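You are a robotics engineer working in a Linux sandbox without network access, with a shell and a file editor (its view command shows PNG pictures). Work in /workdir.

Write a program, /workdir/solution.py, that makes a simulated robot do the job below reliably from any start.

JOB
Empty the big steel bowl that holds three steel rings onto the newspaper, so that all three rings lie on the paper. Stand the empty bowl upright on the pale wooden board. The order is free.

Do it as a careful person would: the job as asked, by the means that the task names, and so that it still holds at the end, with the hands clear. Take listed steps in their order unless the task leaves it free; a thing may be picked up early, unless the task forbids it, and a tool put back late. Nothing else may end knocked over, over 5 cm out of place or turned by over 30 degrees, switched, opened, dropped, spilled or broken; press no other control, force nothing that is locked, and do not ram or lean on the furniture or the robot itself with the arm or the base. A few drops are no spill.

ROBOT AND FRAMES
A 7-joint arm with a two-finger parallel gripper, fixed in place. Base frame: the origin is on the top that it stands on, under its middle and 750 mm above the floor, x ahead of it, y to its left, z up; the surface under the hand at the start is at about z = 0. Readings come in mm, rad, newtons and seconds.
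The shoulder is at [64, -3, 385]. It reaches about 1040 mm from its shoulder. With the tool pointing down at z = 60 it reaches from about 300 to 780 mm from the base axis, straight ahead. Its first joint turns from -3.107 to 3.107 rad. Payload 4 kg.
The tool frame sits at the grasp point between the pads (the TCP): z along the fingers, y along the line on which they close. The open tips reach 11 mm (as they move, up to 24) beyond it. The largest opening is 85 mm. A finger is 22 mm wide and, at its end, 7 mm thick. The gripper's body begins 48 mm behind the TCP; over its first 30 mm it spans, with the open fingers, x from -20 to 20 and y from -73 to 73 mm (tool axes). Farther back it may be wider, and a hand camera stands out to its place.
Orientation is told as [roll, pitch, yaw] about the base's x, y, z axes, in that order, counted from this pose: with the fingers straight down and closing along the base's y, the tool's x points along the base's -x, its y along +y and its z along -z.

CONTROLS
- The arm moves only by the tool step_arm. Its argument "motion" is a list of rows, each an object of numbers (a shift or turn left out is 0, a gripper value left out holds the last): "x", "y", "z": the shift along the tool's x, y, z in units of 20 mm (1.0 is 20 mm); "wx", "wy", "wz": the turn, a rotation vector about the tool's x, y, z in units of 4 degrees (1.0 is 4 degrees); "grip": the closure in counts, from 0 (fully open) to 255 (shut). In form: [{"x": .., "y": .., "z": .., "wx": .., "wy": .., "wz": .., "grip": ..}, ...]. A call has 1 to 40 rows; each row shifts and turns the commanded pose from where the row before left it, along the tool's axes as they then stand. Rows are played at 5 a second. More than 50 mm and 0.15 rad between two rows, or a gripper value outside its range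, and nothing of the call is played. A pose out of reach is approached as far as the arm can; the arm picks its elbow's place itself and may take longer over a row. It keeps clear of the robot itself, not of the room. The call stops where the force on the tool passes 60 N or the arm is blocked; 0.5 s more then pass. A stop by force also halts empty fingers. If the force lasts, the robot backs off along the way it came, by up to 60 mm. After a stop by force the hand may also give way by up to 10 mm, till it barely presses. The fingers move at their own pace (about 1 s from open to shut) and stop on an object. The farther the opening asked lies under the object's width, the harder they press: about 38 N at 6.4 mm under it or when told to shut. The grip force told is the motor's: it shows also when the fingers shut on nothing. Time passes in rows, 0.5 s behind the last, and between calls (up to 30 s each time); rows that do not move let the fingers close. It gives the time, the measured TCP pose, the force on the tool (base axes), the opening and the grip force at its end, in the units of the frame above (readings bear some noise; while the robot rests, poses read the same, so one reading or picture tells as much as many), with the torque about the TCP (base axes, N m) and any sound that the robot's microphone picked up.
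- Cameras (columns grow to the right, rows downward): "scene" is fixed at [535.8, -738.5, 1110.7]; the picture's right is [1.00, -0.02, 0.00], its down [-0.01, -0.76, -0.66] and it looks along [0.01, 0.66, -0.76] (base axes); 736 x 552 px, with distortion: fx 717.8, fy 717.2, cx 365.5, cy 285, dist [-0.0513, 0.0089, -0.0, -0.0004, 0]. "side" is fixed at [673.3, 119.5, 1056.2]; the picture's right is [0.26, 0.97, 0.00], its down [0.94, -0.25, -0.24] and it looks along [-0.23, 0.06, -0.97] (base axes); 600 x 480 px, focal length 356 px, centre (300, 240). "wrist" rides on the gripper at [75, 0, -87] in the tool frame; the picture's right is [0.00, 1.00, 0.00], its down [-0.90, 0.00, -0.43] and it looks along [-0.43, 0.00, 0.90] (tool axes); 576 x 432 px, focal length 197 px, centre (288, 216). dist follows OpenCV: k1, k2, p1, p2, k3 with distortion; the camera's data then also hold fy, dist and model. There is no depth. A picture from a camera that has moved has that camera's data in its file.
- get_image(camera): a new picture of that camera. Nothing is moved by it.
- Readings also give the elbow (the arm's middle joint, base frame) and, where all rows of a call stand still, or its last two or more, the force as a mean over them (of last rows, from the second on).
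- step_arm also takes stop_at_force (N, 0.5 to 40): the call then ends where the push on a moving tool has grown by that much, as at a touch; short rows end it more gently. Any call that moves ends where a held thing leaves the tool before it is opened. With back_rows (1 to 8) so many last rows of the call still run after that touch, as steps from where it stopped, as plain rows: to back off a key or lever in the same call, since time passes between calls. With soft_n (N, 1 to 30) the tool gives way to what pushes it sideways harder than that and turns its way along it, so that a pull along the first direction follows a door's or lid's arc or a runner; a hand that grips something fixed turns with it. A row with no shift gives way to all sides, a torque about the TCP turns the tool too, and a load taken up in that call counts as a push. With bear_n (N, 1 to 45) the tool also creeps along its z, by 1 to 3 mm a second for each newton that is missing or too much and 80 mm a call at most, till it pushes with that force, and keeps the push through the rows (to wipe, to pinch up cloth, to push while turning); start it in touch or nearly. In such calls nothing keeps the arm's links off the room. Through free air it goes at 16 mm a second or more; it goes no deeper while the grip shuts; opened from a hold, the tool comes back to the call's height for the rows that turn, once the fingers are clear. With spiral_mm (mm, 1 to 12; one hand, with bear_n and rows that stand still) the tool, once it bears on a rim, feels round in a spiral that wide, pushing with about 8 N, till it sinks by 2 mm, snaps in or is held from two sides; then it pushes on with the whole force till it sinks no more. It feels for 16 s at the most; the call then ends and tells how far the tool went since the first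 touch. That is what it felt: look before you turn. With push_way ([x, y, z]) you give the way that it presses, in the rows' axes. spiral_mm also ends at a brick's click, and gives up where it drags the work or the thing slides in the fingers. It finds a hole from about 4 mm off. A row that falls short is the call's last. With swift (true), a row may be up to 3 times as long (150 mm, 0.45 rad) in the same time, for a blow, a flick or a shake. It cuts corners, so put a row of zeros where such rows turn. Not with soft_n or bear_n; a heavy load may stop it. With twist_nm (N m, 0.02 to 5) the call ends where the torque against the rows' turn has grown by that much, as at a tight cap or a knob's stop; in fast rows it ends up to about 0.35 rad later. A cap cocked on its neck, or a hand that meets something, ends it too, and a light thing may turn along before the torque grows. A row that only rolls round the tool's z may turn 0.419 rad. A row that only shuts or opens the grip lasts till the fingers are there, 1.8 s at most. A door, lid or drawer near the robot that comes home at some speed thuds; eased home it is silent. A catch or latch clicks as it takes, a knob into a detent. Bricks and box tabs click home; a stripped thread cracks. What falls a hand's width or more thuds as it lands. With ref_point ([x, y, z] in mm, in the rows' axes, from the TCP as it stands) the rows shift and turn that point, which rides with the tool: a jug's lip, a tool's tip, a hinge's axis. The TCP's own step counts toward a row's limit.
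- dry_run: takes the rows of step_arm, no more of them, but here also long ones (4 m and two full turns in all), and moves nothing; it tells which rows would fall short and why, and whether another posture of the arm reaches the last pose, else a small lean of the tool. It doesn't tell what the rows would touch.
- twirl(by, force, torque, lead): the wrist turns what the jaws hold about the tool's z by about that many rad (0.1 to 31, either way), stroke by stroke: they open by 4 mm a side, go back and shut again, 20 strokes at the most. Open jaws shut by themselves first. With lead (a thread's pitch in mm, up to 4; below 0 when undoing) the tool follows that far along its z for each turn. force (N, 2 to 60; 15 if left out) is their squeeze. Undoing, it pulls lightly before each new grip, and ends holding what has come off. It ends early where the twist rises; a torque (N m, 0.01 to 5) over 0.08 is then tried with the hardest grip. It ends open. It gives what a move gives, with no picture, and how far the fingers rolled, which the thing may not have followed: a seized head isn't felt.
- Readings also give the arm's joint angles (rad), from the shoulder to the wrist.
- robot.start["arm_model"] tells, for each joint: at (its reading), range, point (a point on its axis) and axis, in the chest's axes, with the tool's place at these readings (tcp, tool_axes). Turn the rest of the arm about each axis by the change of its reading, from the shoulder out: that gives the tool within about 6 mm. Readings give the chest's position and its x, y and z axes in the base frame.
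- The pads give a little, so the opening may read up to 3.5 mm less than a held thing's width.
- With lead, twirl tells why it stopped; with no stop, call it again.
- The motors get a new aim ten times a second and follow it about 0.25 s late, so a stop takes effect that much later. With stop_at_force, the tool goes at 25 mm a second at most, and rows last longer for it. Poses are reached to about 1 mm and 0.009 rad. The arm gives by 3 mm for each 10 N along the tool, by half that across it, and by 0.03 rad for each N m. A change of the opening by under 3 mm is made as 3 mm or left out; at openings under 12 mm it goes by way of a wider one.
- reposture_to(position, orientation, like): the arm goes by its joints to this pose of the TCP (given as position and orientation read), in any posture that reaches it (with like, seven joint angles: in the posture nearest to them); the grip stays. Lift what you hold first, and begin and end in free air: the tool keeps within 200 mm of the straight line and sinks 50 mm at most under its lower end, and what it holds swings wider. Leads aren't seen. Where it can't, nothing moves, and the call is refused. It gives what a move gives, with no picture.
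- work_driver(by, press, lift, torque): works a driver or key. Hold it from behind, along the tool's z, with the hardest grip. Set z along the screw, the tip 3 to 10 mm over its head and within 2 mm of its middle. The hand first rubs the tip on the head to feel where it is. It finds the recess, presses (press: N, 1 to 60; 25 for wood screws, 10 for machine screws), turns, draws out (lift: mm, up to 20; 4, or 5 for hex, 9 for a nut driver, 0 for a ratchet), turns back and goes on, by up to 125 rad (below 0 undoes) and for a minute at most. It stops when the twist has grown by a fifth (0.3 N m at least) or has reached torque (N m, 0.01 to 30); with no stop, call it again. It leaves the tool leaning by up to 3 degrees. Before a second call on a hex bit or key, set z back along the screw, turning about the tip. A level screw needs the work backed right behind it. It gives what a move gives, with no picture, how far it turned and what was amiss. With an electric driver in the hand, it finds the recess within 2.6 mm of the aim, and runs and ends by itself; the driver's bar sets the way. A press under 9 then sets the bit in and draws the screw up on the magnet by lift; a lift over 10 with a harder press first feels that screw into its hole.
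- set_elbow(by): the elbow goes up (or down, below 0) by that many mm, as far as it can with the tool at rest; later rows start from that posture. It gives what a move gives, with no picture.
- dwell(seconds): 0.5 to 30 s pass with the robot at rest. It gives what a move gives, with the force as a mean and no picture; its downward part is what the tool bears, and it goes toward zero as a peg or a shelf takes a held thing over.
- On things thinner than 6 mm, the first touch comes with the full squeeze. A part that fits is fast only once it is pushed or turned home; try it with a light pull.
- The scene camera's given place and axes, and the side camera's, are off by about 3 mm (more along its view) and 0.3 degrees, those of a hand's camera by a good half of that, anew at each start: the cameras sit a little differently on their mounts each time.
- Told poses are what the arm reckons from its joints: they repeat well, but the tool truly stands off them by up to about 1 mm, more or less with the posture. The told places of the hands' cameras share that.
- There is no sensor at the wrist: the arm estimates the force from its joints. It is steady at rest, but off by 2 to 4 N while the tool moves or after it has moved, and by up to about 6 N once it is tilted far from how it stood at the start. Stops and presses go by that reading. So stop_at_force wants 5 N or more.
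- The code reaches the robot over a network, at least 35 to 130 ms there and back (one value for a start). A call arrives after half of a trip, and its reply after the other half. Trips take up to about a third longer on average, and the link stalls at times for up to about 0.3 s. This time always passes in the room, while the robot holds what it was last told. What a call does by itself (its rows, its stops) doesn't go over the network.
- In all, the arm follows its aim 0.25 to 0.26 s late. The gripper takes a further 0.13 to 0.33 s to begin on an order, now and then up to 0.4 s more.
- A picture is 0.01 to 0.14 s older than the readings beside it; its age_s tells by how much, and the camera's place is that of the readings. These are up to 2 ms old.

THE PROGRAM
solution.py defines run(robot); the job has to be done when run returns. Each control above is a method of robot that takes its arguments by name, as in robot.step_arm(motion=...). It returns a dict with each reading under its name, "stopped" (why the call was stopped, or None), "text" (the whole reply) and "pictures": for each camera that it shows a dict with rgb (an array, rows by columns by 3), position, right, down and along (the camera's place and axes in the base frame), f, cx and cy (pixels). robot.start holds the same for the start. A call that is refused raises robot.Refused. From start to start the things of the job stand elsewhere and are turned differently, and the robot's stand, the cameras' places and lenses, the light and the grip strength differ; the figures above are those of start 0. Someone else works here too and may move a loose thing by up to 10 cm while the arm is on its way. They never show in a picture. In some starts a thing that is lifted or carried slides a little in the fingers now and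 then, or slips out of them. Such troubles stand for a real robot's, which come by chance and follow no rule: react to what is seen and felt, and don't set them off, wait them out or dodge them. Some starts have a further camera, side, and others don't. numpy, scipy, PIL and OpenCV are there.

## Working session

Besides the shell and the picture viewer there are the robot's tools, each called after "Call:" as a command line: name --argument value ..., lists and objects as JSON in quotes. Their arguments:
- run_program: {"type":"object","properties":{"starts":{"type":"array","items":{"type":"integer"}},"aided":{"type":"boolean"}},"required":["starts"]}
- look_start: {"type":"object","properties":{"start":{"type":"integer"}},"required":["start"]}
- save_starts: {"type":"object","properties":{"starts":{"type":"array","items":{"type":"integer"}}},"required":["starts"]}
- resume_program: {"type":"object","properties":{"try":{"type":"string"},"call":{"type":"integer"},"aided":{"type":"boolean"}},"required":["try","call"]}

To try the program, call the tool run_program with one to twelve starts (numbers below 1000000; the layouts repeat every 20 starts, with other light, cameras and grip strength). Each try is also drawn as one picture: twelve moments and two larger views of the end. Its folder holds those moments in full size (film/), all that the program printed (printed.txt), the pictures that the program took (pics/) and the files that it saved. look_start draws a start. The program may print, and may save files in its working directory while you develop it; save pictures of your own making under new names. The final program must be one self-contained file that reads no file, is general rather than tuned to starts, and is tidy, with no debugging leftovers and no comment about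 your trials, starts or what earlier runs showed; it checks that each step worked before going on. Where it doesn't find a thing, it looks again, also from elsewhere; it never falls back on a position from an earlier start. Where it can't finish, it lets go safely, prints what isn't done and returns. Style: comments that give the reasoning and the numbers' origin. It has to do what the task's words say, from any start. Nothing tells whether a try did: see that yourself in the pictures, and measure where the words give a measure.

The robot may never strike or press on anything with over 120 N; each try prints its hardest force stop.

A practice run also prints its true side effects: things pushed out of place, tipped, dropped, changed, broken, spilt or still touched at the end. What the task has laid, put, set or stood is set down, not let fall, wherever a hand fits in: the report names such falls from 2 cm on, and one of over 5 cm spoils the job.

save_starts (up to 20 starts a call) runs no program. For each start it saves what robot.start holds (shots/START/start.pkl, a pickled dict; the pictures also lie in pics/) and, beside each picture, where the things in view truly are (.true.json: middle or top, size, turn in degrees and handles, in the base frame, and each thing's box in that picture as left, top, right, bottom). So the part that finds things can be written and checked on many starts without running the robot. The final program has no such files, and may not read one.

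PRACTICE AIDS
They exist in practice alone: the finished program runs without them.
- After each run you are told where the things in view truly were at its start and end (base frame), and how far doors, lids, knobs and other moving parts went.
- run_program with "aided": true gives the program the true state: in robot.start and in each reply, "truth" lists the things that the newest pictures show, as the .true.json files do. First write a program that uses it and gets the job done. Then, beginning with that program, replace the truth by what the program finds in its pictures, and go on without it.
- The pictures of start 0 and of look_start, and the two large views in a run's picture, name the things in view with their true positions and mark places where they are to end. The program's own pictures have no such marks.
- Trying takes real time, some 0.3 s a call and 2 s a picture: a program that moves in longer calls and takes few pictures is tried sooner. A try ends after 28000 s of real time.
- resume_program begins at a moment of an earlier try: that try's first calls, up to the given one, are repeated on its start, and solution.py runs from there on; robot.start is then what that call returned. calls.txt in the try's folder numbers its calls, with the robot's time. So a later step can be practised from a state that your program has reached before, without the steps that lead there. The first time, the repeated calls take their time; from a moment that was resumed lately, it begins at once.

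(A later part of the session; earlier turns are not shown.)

Call:
run_program --starts '[310,311,312,313,314,315,316,317,318,319]'

```text
start 310: the program ran to its end; ended at 171 s after 114 calls; force stops 0; side effects: none; picture: runs/019_start310/film.png
truly, at the start (base frame, mm): small ring form middle [849.0, 40.0, 17.0], turned 58.0 degrees; newspaper sheet middle [545.0, -155.0, 0.0], its own corners [[335.0, -149.0, 0.0], [573.0, -363.0, 1.0], [754.0, -162.0, 0.0], [516.0, 52.0, 1.0]], 100% lying open; middle ring form middle [803.0, -24.0, 17.0], turned 58.0 degrees; big ring form middle [770.0, 42.0, 17.0], turned 58.0 degrees; big steel bowl middle [807.0, 25.0, 30.0], turned 58.0 degrees; drying board top [612.0, 244.0, 12.0], turned -45.0 degrees; wheel head middle [746.0, -350.0, 65.0], turned to 0.0 degrees (shut 0.0, open 360.0); small clay slab middle [335.0, 132.0, 24.0]; large clay slab middle [324.0, 146.0, 11.0]; banding wheel middle [746.0, -350.0, 23.0], turned -45.0 degrees; wide steel plate middle [315.0, 139.0, 10.0], turned -45.0 degrees; drying board middle [612.0, 244.0, 6.0], turned -45.0 degrees; chalk powder bowl middle [887.0, -159.0, 18.0], turned -45.0 degrees
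truly, at the end (base frame, mm): small ring form middle [488.0, -145.0, 13.0], turned 11.0 degrees; newspaper sheet middle [545.0, -155.0, 0.0], its own corners [[335.0, -149.0, 0.0], [573.0, -363.0, 1.0], [754.0, -162.0, 0.0], [516.0, 52.0, 1.0]], 100% lying open; middle ring form middle [538.0, -210.0, 13.0], turned -15.0 degrees; big ring form middle [600.0, -146.0, 13.0], turned 47.0 degrees; big steel bowl middle [601.0, 238.0, 42.0], turned 84.0 degrees; drying board top [612.0, 244.0, 12.0], turned -45.0 degrees; small clay slab middle [335.0, 132.0, 24.0]; large clay slab middle [324.0, 146.0, 11.0]; wide steel plate middle [315.0, 139.0, 10.0], turned -45.0 degrees
truly, parts that move: wheel head turns from 0 (shut) to 360 (open) degrees: 0 at the start, 0 to 0 on the way, 0 at the end
Done: the three rings lie on the paper and the empty bowl stands on the board.

start 311: the program ran to its end; ended at 183 s after 114 calls; force stops 0; side effects: none; picture: runs/019_start311/film.png
truly, at the start (base frame, mm): small ring form middle [743.0, 104.0, 17.0], turned 118.0 degrees; newspaper sheet middle [509.0, -120.0, 0.0], its own corners [[300.0, -113.0, 0.0], [538.0, -327.0, 1.0], [718.0, -127.0, 0.0], [481.0, 87.0, 1.0]], 100% lying open; middle ring form middle [774.0, 32.0, 17.0], turned 118.0 degrees; big ring form middle [701.0, 37.0, 17.0], turned 118.0 degrees; big steel bowl middle [734.0, 60.0, 30.0], turned 118.0 degrees; drying board top [576.0, 280.0, 12.0], turned -45.0 degrees; drying board middle [576.0, 280.0, 6.0], turned -45.0 degrees; small clay slab middle [299.0, 167.0, 24.0]; large clay slab middle [288.0, 181.0, 11.0]; wide steel plate middle [280.0, 175.0, 10.0], turned -45.0 degrees; ball stylus middle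 [939.0, -3.0, 79.0], turned -45.0 degrees; chalk powder bowl middle [852.0, -123.0, 18.0], turned -45.0 degrees
truly, at the end (base frame, mm): small ring form middle [498.0, -172.0, 13.0], turned 51.0 degrees; newspaper sheet middle [509.0, -120.0, 0.0], its own corners [[300.0, -113.0, 0.0], [538.0, -327.0, 1.0], [718.0, -127.0, 0.0], [481.0, 87.0, 1.0]], 100% lying open; middle ring form middle [566.0, -127.0, 13.0], turned 132.0 degrees; big ring form middle [465.0, -93.0, 13.0], turned 71.0 degrees; big steel bowl middle [577.0, 276.0, 42.0], turned 141.0 degrees; drying board top [576.0, 280.0, 12.0], turned -45.0 degrees; small clay slab middle [299.0, 167.0, 24.0]; large clay slab middle [288.0, 181.0, 11.0]; wide steel plate middle [280.0, 175.0, 10.0], turned -45.0 degrees; wheel head middle [711.0, -314.0, 65.0], turned to 0.0 degrees (shut 0.0, open 360.0)
truly, parts that move: wheel head turns from 0 (shut) to 360 (open) degrees: 0 at the start, 0 to 0 on the way, 0 at the end
Done: the three rings lie on the paper and the empty bowl stands on the board.

start 312: the program ran to its end; ended at 176 s after 114 calls; force stops 0; side effects: none; picture: runs/019_start312/film.png
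truly, at the start (base frame, mm): small ring form middle [734.0, 102.0, 17.0], turned 145.0 degrees; newspaper sheet middle [509.0, -120.0, 0.0], its own corners [[300.0, -113.0, 0.0], [538.0, -328.0, 1.0], [718.0, -127.0, 0.0], [481.0, 87.0, 1.0]], 100% lying open; middle ring form middle [795.0, 54.0, 17.0], turned 145.0 degrees; big ring form middle [728.0, 24.0, 17.0], turned 145.0 degrees; big steel bowl middle [747.0, 59.0, 30.0], turned 145.0 degrees; drying board top [576.0, 279.0, 12.0], turned -45.0 degrees; drying board middle [576.0, 279.0, 6.0], turned -45.0 degrees; small clay slab middle [300.0, 167.0, 24.0]; large clay slab middle [288.0, 181.0, 11.0]; wide steel plate middle [280.0, 174.0, 10.0], turned -45.0 degrees
truly, at the end (base frame, mm): small ring form middle [568.0, -111.0, 13.0], turned 92.0 degrees; newspaper sheet middle [509.0, -120.0, 0.0], its own corners [[300.0, -113.0, 0.0], [538.0, -328.0, 1.0], [718.0, -127.0, 0.0], [481.0, 87.0, 1.0]], 100% lying open; middle ring form middle [463.0, -90.0, 13.0], turned 96.0 degrees; big ring form middle [503.0, -172.0, 13.0], turned 145.0 degrees; big steel bowl middle [570.0, 276.0, 42.0], turned 167.0 degrees; drying board top [576.0, 279.0, 12.0], turned -45.0 degrees; small clay slab middle [300.0, 167.0, 24.0]; large clay slab middle [288.0, 181.0, 11.0]; wide steel plate middle [280.0, 174.0, 10.0], turned -45.0 degrees; wheel head middle [711.0, -315.0, 65.0], turned to 0.0 degrees (shut 0.0, open 360.0)
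truly, parts that move: wheel head turns from 0 (shut) to 360 (open) degrees: 0 at the start, 0 to 0 on the way, 0 at the end
Done: the three rings lie on the paper and the empty bowl stands on the board.

start 313: the program ran to its end; ended at 185 s after 114 calls; force stops 0; side effects: none; picture: runs/019_start313/film.png
truly, at the start (base frame, mm): small ring form middle [754.0, 96.0, 17.0], turned -121.0 degrees; newspaper sheet middle [509.0, -120.0, 0.0], its own corners [[300.0, -113.0, 0.0], [538.0, -327.0, 1.0], [718.0, -127.0, 0.0], [481.0, 87.0, 1.0]], 100% lying open; middle ring form middle [798.0, 160.0, 17.0], turned -121.0 degrees; big ring form middle [832.0, 95.0, 17.0], turned -121.0 degrees; big steel bowl middle [795.0, 111.0, 30.0], turned -121.0 degrees; drying board top [576.0, 280.0, 12.0], turned -45.0 degrees; small clay slab middle [299.0, 167.0, 24.0]; drying board middle [576.0, 280.0, 6.0], turned -45.0 degrees; large clay slab middle [288.0, 181.0, 11.0]; wheel head middle [711.0, -314.0, 65.0], turned to 0.0 degrees (shut 0.0, open 360.0); wide steel plate middle [280.0, 175.0, 10.0], turned -45.0 degrees; chalk powder bowl middle [852.0, -123.0, 18.0], turned -45.0 degrees; ball stylus middle [939.0, -3.0, 79.0], turned -45.0 degrees; banding wheel middle [711.0, -314.0, 23.0], turned -45.0 degrees
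truly, at the end (base frame, mm): small ring form middle [504.0, -176.0, 13.0], turned -128.0 degrees; newspaper sheet middle [509.0, -120.0, 0.0], its own corners [[300.0, -113.0, 0.0], [538.0, -327.0, 1.0], [718.0, -127.0, 0.0], [481.0, 87.0, 1.0]], 100% lying open; middle ring form middle [568.0, -130.0, 13.0], turned 170.0 degrees; big ring form middle [458.0, -107.0, 13.0], turned -174.0 degrees; big steel bowl middle [576.0, 274.0, 42.0], turned -106.0 degrees; drying board top [576.0, 280.0, 12.0], turned -45.0 degrees; small clay slab middle [299.0, 167.0, 24.0]; large clay slab middle [288.0, 181.0, 11.0]; wide steel plate middle [280.0, 175.0, 10.0], turned -45.0 degrees; wheel head middle [711.0, -314.0, 65.0], turned to 0.0 degrees (shut 0.0, open 360.0)
truly, parts that move: wheel head turns from 0 (shut) to 360 (open) degrees: 0 at the start, 0 to 0 on the way, 0 at the end
Done: the three rings lie on the paper and the empty bowl stands on the board.

start 314: the program ran to its end; ended at 167 s after 114 calls; force stops 0; side effects: none; picture: runs/019_start314/film.png
truly, at the start (base frame, mm): small ring form middle [687.0, 134.0, 17.0], turned -130.0 degrees; newspaper sheet middle [474.0, -85.0, 0.0], its own corners [[265.0, -78.0, 0.0], [502.0, -292.0, 1.0], [683.0, -92.0, 0.0], [445.0, 123.0, 1.0]], 100% lying open; middle ring form middle [741.0, 191.0, 17.0], turned -130.0 degrees; big ring form middle [765.0, 121.0, 17.0], turned -130.0 degrees; big steel bowl middle [731.0, 143.0, 30.0], turned -130.0 degrees; drying board top [541.0, 315.0, 12.0], turned -45.0 degrees; wheel head middle [675.0, -279.0, 65.0], turned to 0.0 degrees (shut 0.0, open 360.0)
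truly, at the end (base frame, mm): small ring form middle [529.0, -84.0, 13.0], turned 174.0 degrees; newspaper sheet middle [474.0, -85.0, 0.0], its own corners [[265.0, -78.0, 0.0], [502.0, -292.0, 1.0], [683.0, -92.0, 0.0], [445.0, 123.0, 1.0]], 100% lying open; middle ring form middle [429.0, -46.0, 13.0], turned 176.0 degrees; big ring form middle [462.0, -134.0, 13.0], turned 157.0 degrees; big steel bowl middle [533.0, 309.0, 42.0], turned -112.0 degrees; drying board top [541.0, 315.0, 12.0], turned -45.0 degrees; wheel head middle [675.0, -279.0, 65.0], turned to 0.0 degrees (shut 0.0, open 360.0); small clay slab middle [264.0, 202.0, 24.0]; large clay slab middle [253.0, 216.0, 11.0]; wide steel plate middle [244.0, 210.0, 10.0], turned -45.0 degrees
truly, parts that move: wheel head turns from 0 (shut) to 360 (open) degrees: 0 at the start, 0 to 0 on the way, 0 at the end
Done: the three rings lie on the paper and the empty bowl stands on the board.

start 315: the program ran to its end; ended at 169 s after 114 calls; force stops 0; side effects: none; picture: runs/019_start315/film.png
truly, at the start (base frame, mm): small ring form middle [725.0, 22.0, 17.0], turned -147.0 degrees; newspaper sheet middle [545.0, -155.0, 0.0], its own corners [[335.0, -149.0, 0.0], [573.0, -363.0, 1.0], [754.0, -162.0, 0.0], [516.0, 52.0, 1.0]], 100% lying open; middle ring form middle [793.0, 60.0, 17.0], turned -147.0 degrees; big ring form middle [795.0, -14.0, 17.0], turned -147.0 degrees; big steel bowl middle [769.0, 17.0, 30.0], turned -147.0 degrees; drying board top [612.0, 244.0, 12.0], turned -45.0 degrees; wheel head middle [746.0, -350.0, 65.0], turned to 0.0 degrees (shut 0.0, open 360.0); banding wheel middle [746.0, -350.0, 23.0], turned -45.0 degrees
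truly, at the end (base frame, mm): small ring form middle [494.0, -137.0, 13.0], turned 170.0 degrees; newspaper sheet middle [545.0, -155.0, 0.0], its own corners [[335.0, -149.0, 0.0], [573.0, -363.0, 1.0], [754.0, -162.0, 0.0], [516.0, 52.0, 1.0]], 100% lying open; middle ring form middle [596.0, -134.0, 13.0], turned 164.0 degrees; big ring form middle [535.0, -206.0, 13.0], turned 152.0 degrees; big steel bowl middle [608.0, 236.0, 42.0], turned -126.0 degrees; drying board top [612.0, 244.0, 12.0], turned -45.0 degrees; small clay slab middle [335.0, 132.0, 24.0]; large clay slab middle [324.0, 146.0, 11.0]; wide steel plate middle [315.0, 139.0, 10.0], turned -45.0 degrees
truly, parts that move: wheel head turns from 0 (shut) to 360 (open) degrees: 0 at the start, 0 to 0 on the way, 0 at the end
Done: the three rings lie on the paper and the empty bowl stands on the board.

start 316: the program ran to its end; ended at 178 s after 114 calls; force stops 0; side effects: none; picture: runs/019_start316/film.png
truly, at the start (base frame, mm): small ring form middle [498.0, 588.0, 17.0], turned -3.0 degrees; newspaper sheet middle [445.0, 275.0, 0.0], its own corners [[292.0, 132.0, 0.0], [612.0, 149.0, 1.0], [598.0, 418.0, 0.0], [278.0, 401.0, 1.0]], 100% lying open; middle ring form middle [420.0, 597.0, 17.0], turned -3.0 degrees; big ring form middle [461.0, 658.0, 17.0], turned -3.0 degrees; big steel bowl middle [464.0, 618.0, 30.0], turned -3.0 degrees; drying board top [210.0, 605.0, 12.0], turned 0.0 degrees; drying board middle [210.0, 605.0, 6.0], turned 0.0 degrees; small clay slab middle [94.0, 330.0, 24.0]; large clay slab middle [76.0, 332.0, 11.0]; wide steel plate middle [74.0, 321.0, 10.0], turned 0.0 degrees; clay scrap middle [-159.0,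 468.0, 7.0]; clay spatula middle [-187.0, 448.0, 24.0], turned 91.0 degrees; rough clay lump middle [-190.0, 659.0, 37.0]; deep steel plate middle [-196.0, 563.0, 12.0], turned 0.0 degrees; clay ball middle [-240.0, 496.0, 21.0]
truly, at the end (base frame, mm): small ring form middle [474.0, 226.0, 13.0], turned -49.0 degrees; newspaper sheet middle [445.0, 275.0, 0.0], its own corners [[292.0, 132.0, 0.0], [612.0, 149.0, 1.0], [598.0, 418.0, 0.0], [278.0, 401.0, 1.0]], 100% lying open; middle ring form middle [498.0, 300.0, 13.0], turned -99.0 degrees; big ring form middle [396.0, 255.0, 13.0], turned -76.0 degrees; big steel bowl middle [215.0, 603.0, 42.0], turned 7.0 degrees; drying board top [210.0, 605.0, 12.0], turned 0.0 degrees; small clay slab middle [94.0, 330.0, 24.0]; large clay slab middle [76.0, 332.0, 11.0]; wide steel plate middle [74.0, 321.0, 10.0], turned 0.0 degrees; wheel head middle [725.0, 280.0, 65.0], turned to 0.0 degrees (shut 0.0, open 360.0)
truly, parts that move: wheel head turns from 0 (shut) to 360 (open) degrees: 0 at the start, 0 to 0 on the way, 0 at the end; press lid turns from 0 (shut) to 105 (open) degrees: -0 at the start, -0 to -0 on the way, -0 at the end
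Done: the three rings lie on the paper and the empty bowl stands on the board.

start 317: the program ran to its end; ended at 177 s after 114 calls; force stops 0; side effects: none; picture: runs/019_start317/film.png
truly, at the start (base frame, mm): small ring form middle [738.0, 188.0, 17.0], turned 132.0 degrees; newspaper sheet middle [474.0, -85.0, 0.0], its own corners [[265.0, -78.0, 0.0], [502.0, -292.0, 1.0], [683.0, -91.0, 0.0], [445.0, 123.0, 1.0]], 100% lying open; middle ring form middle [787.0, 127.0, 17.0], turned 132.0 degrees; big ring form middle [715.0, 112.0, 17.0], turned 132.0 degrees; big steel bowl middle [741.0, 143.0, 30.0], turned 132.0 degrees; drying board top [541.0, 315.0, 12.0], turned -45.0 degrees; clay scrap middle [183.0, 479.0, 7.0]; rough clay lump middle [296.0, 636.0, 37.0]; clay spatula middle [149.0, 485.0, 24.0], turned 47.0 degrees; small clay slab middle [264.0, 202.0, 24.0]; deep steel plate middle [223.0, 572.0, 12.0], turned -45.0 degrees; large clay slab middle [253.0, 216.0, 11.0]; drying board middle [541.0, 315.0, 6.0], turned -45.0 degrees; clay ball middle [146.0, 556.0, 21.0]; wide steel plate middle [244.0, 210.0, 10.0], turned -45.0 degrees; tall vase middle [14.0, 564.0, 214.0], turned -45.0 degrees
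truly, at the end (base frame, mm): small ring form middle [461.0, -134.0, 13.0], turned 68.0 degrees; newspaper sheet middle [474.0, -85.0, 0.0], its own corners [[265.0, -78.0, 0.0], [502.0, -292.0, 1.0], [683.0, -91.0, 0.0], [445.0, 123.0, 1.0]], 100% lying open; middle ring form middle [419.0, -71.0, 13.0], turned 70.0 degrees; big ring form middle [531.0, -83.0, 13.0], turned 31.0 degrees; big steel bowl middle [538.0, 312.0, 42.0], turned 147.0 degrees; drying board top [541.0, 315.0, 12.0], turned -45.0 degrees; wheel head middle [675.0, -279.0, 65.0], turned to 0.0 degrees (shut 0.0, open 360.0); small clay slab middle [264.0, 202.0, 24.0]; large clay slab middle [253.0, 216.0, 11.0]; wide steel plate middle [244.0, 210.0, 10.0], turned -45.0 degrees
truly, parts that move: wheel head turns from 0 (shut) to 360 (open) degrees: 0 at the start, 0 to 0 on the way, 0 at the end
Done: the three rings lie on the paper and the empty bowl stands on the board.

start 318: the program ran to its end; ended at 176 s after 114 calls; force stops 0; side effects: none; picture: runs/019_start318/film.png
truly, at the start (base frame, mm): small ring form middle [816.0, 119.0, 17.0], turned 154.0 degrees; newspaper sheet middle [544.0, -156.0, 0.0], its own corners [[335.0, -149.0, 0.0], [573.0, -363.0, 1.0], [754.0, -162.0, 0.0], [516.0, 52.0, 1.0]], 100% lying open; middle ring form middle [884.0, 80.0, 17.0], turned 154.0 degrees; big ring form middle [822.0, 40.0, 17.0], turned 154.0 degrees; big steel bowl middle [835.0, 78.0, 30.0], turned 154.0 degrees; drying board top [612.0, 244.0, 12.0], turned -45.0 degrees; wheel head middle [746.0, -350.0, 65.0], turned to 0.0 degrees (shut 0.0, open 360.0); banding wheel middle [746.0, -350.0, 23.0], turned -45.0 degrees
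truly, at the end (base frame, mm): small ring form middle [600.0, -148.0, 13.0], turned 84.0 degrees; newspaper sheet middle [544.0, -156.0, 0.0], its own corners [[335.0, -149.0, 0.0], [573.0, -363.0, 1.0], [754.0, -162.0, 0.0], [516.0, 52.0, 1.0]], 100% lying open; middle ring form middle [495.0, -125.0, 13.0], turned 87.0 degrees; big ring form middle [537.0, -206.0, 13.0], turned 144.0 degrees; big steel bowl middle [607.0, 239.0, 42.0], turned 164.0 degrees; drying board top [612.0, 244.0, 12.0], turned -45.0 degrees; small clay slab middle [335.0, 131.0, 24.0]; large clay slab middle [324.0, 145.0, 11.0]; wide steel plate middle [315.0, 139.0, 10.0], turned -45.0 degrees
truly, parts that move: wheel head turns from 0 (shut) to 360 (open) degrees: 0 at the start, 0 to 0 on the way, 0 at the end
Done: the three rings lie on the paper and the empty bowl stands on the board.

start 319: the program ran to its end; ended at 172 s after 114 calls; force stops 0; side effects: none; picture: runs/019_start319/film.png
truly, at the start (base frame, mm): small ring form middle [845.0, 40.0, 17.0], turned -36.0 degrees; newspaper sheet middle [545.0, -155.0, 0.0], its own corners [[335.0, -149.0, 0.0], [573.0, -363.0, 1.0], [754.0, -162.0, 0.0], [516.0, 52.0, 1.0]], 100% lying open; middle ring form middle [785.0, 91.0, 17.0], turned -36.0 degrees; big ring form middle [853.0, 119.0, 17.0], turned -36.0 degrees; big steel bowl middle [833.0, 84.0, 30.0], turned -36.0 degrees; drying board top [612.0, 244.0, 12.0], turned -45.0 degrees; drying board middle [612.0, 244.0, 6.0], turned -45.0 degrees; small clay slab middle [335.0, 132.0, 24.0]; large clay slab middle [324.0, 146.0, 11.0]; wide steel plate middle [315.0, 139.0, 10.0], turned -45.0 degrees; chalk powder bowl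 middle [887.0, -159.0, 18.0], turned -45.0 degrees; wheel head middle [746.0, -350.0, 65.0], turned to 0.0 degrees (shut 0.0, open 360.0); ball stylus middle [974.0, -38.0, 79.0], turned -45.0 degrees; banding wheel middle [746.0, -350.0, 23.0], turned -45.0 degrees; flat modelling stick middle [992.0, 0.0, 83.0], turned -45.0 degrees
truly, at the end (base frame, mm): small ring form middle [533.0, -205.0, 13.0], turned -91.0 degrees; newspaper sheet middle [545.0, -155.0, 0.0], its own corners [[335.0, -149.0, 0.0], [573.0, -363.0, 1.0], [754.0, -162.0, 0.0], [516.0, 52.0, 1.0]], 100% lying open; middle ring form middle [598.0, -166.0, 13.0], turned -61.0 degrees; big ring form middle [496.0, -122.0, 13.0], turned -85.0 degrees; big steel bowl middle [613.0, 238.0, 42.0], turned -18.0 degrees; drying board top [612.0, 244.0, 12.0], turned -45.0 degrees; small clay slab middle [335.0, 132.0, 24.0]; large clay slab middle [324.0, 146.0, 11.0]; wide steel plate middle [315.0, 139.0, 10.0], turned -45.0 degrees
truly, parts that move: wheel head turns from 0 (shut) to 360 (open) degrees: 0 at the start, 0 to 0 on the way, 0 at the end
Done: the three rings lie on the paper and the empty bowl stands on the board.
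```

View /workdir/runs/019_start316/film.png

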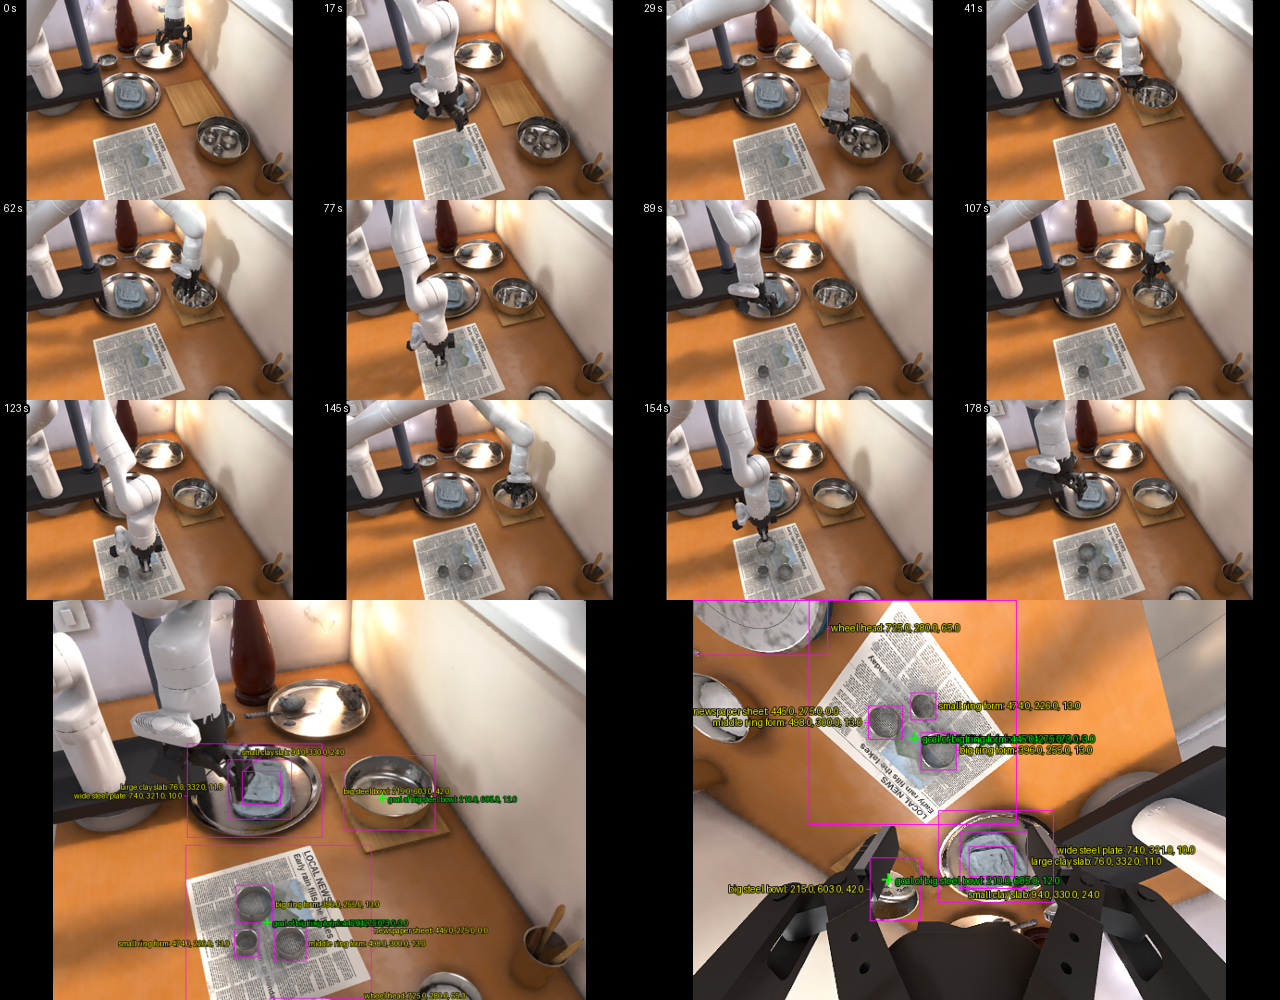

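```bash
cd /workdir && for d in runs/018_* runs/019_*; do cmp -s $d/solution.py solution.py || echo "differs $d"; done; echo "compared"; cat runs/018_*/printed.txt runs/019_*/printed.txt | sort | uniq -c; grep -n -i -E "truth|pickle|trace|meddle|debug|np\.load|imread|imwrite" solution.py; grep -n "^import\|^from" solution.py
```

```text
compared
     20 Done: the three rings lie on the paper and the empty bowl stands on the board.
      1 Looking again: the load slipped out of the fingers.
10:import itertools
11:from collections import namedtuple
12:from contextlib import suppress
14:import cv2
15:import numpy as np
16:from scipy.spatial.transform import Rotation
```

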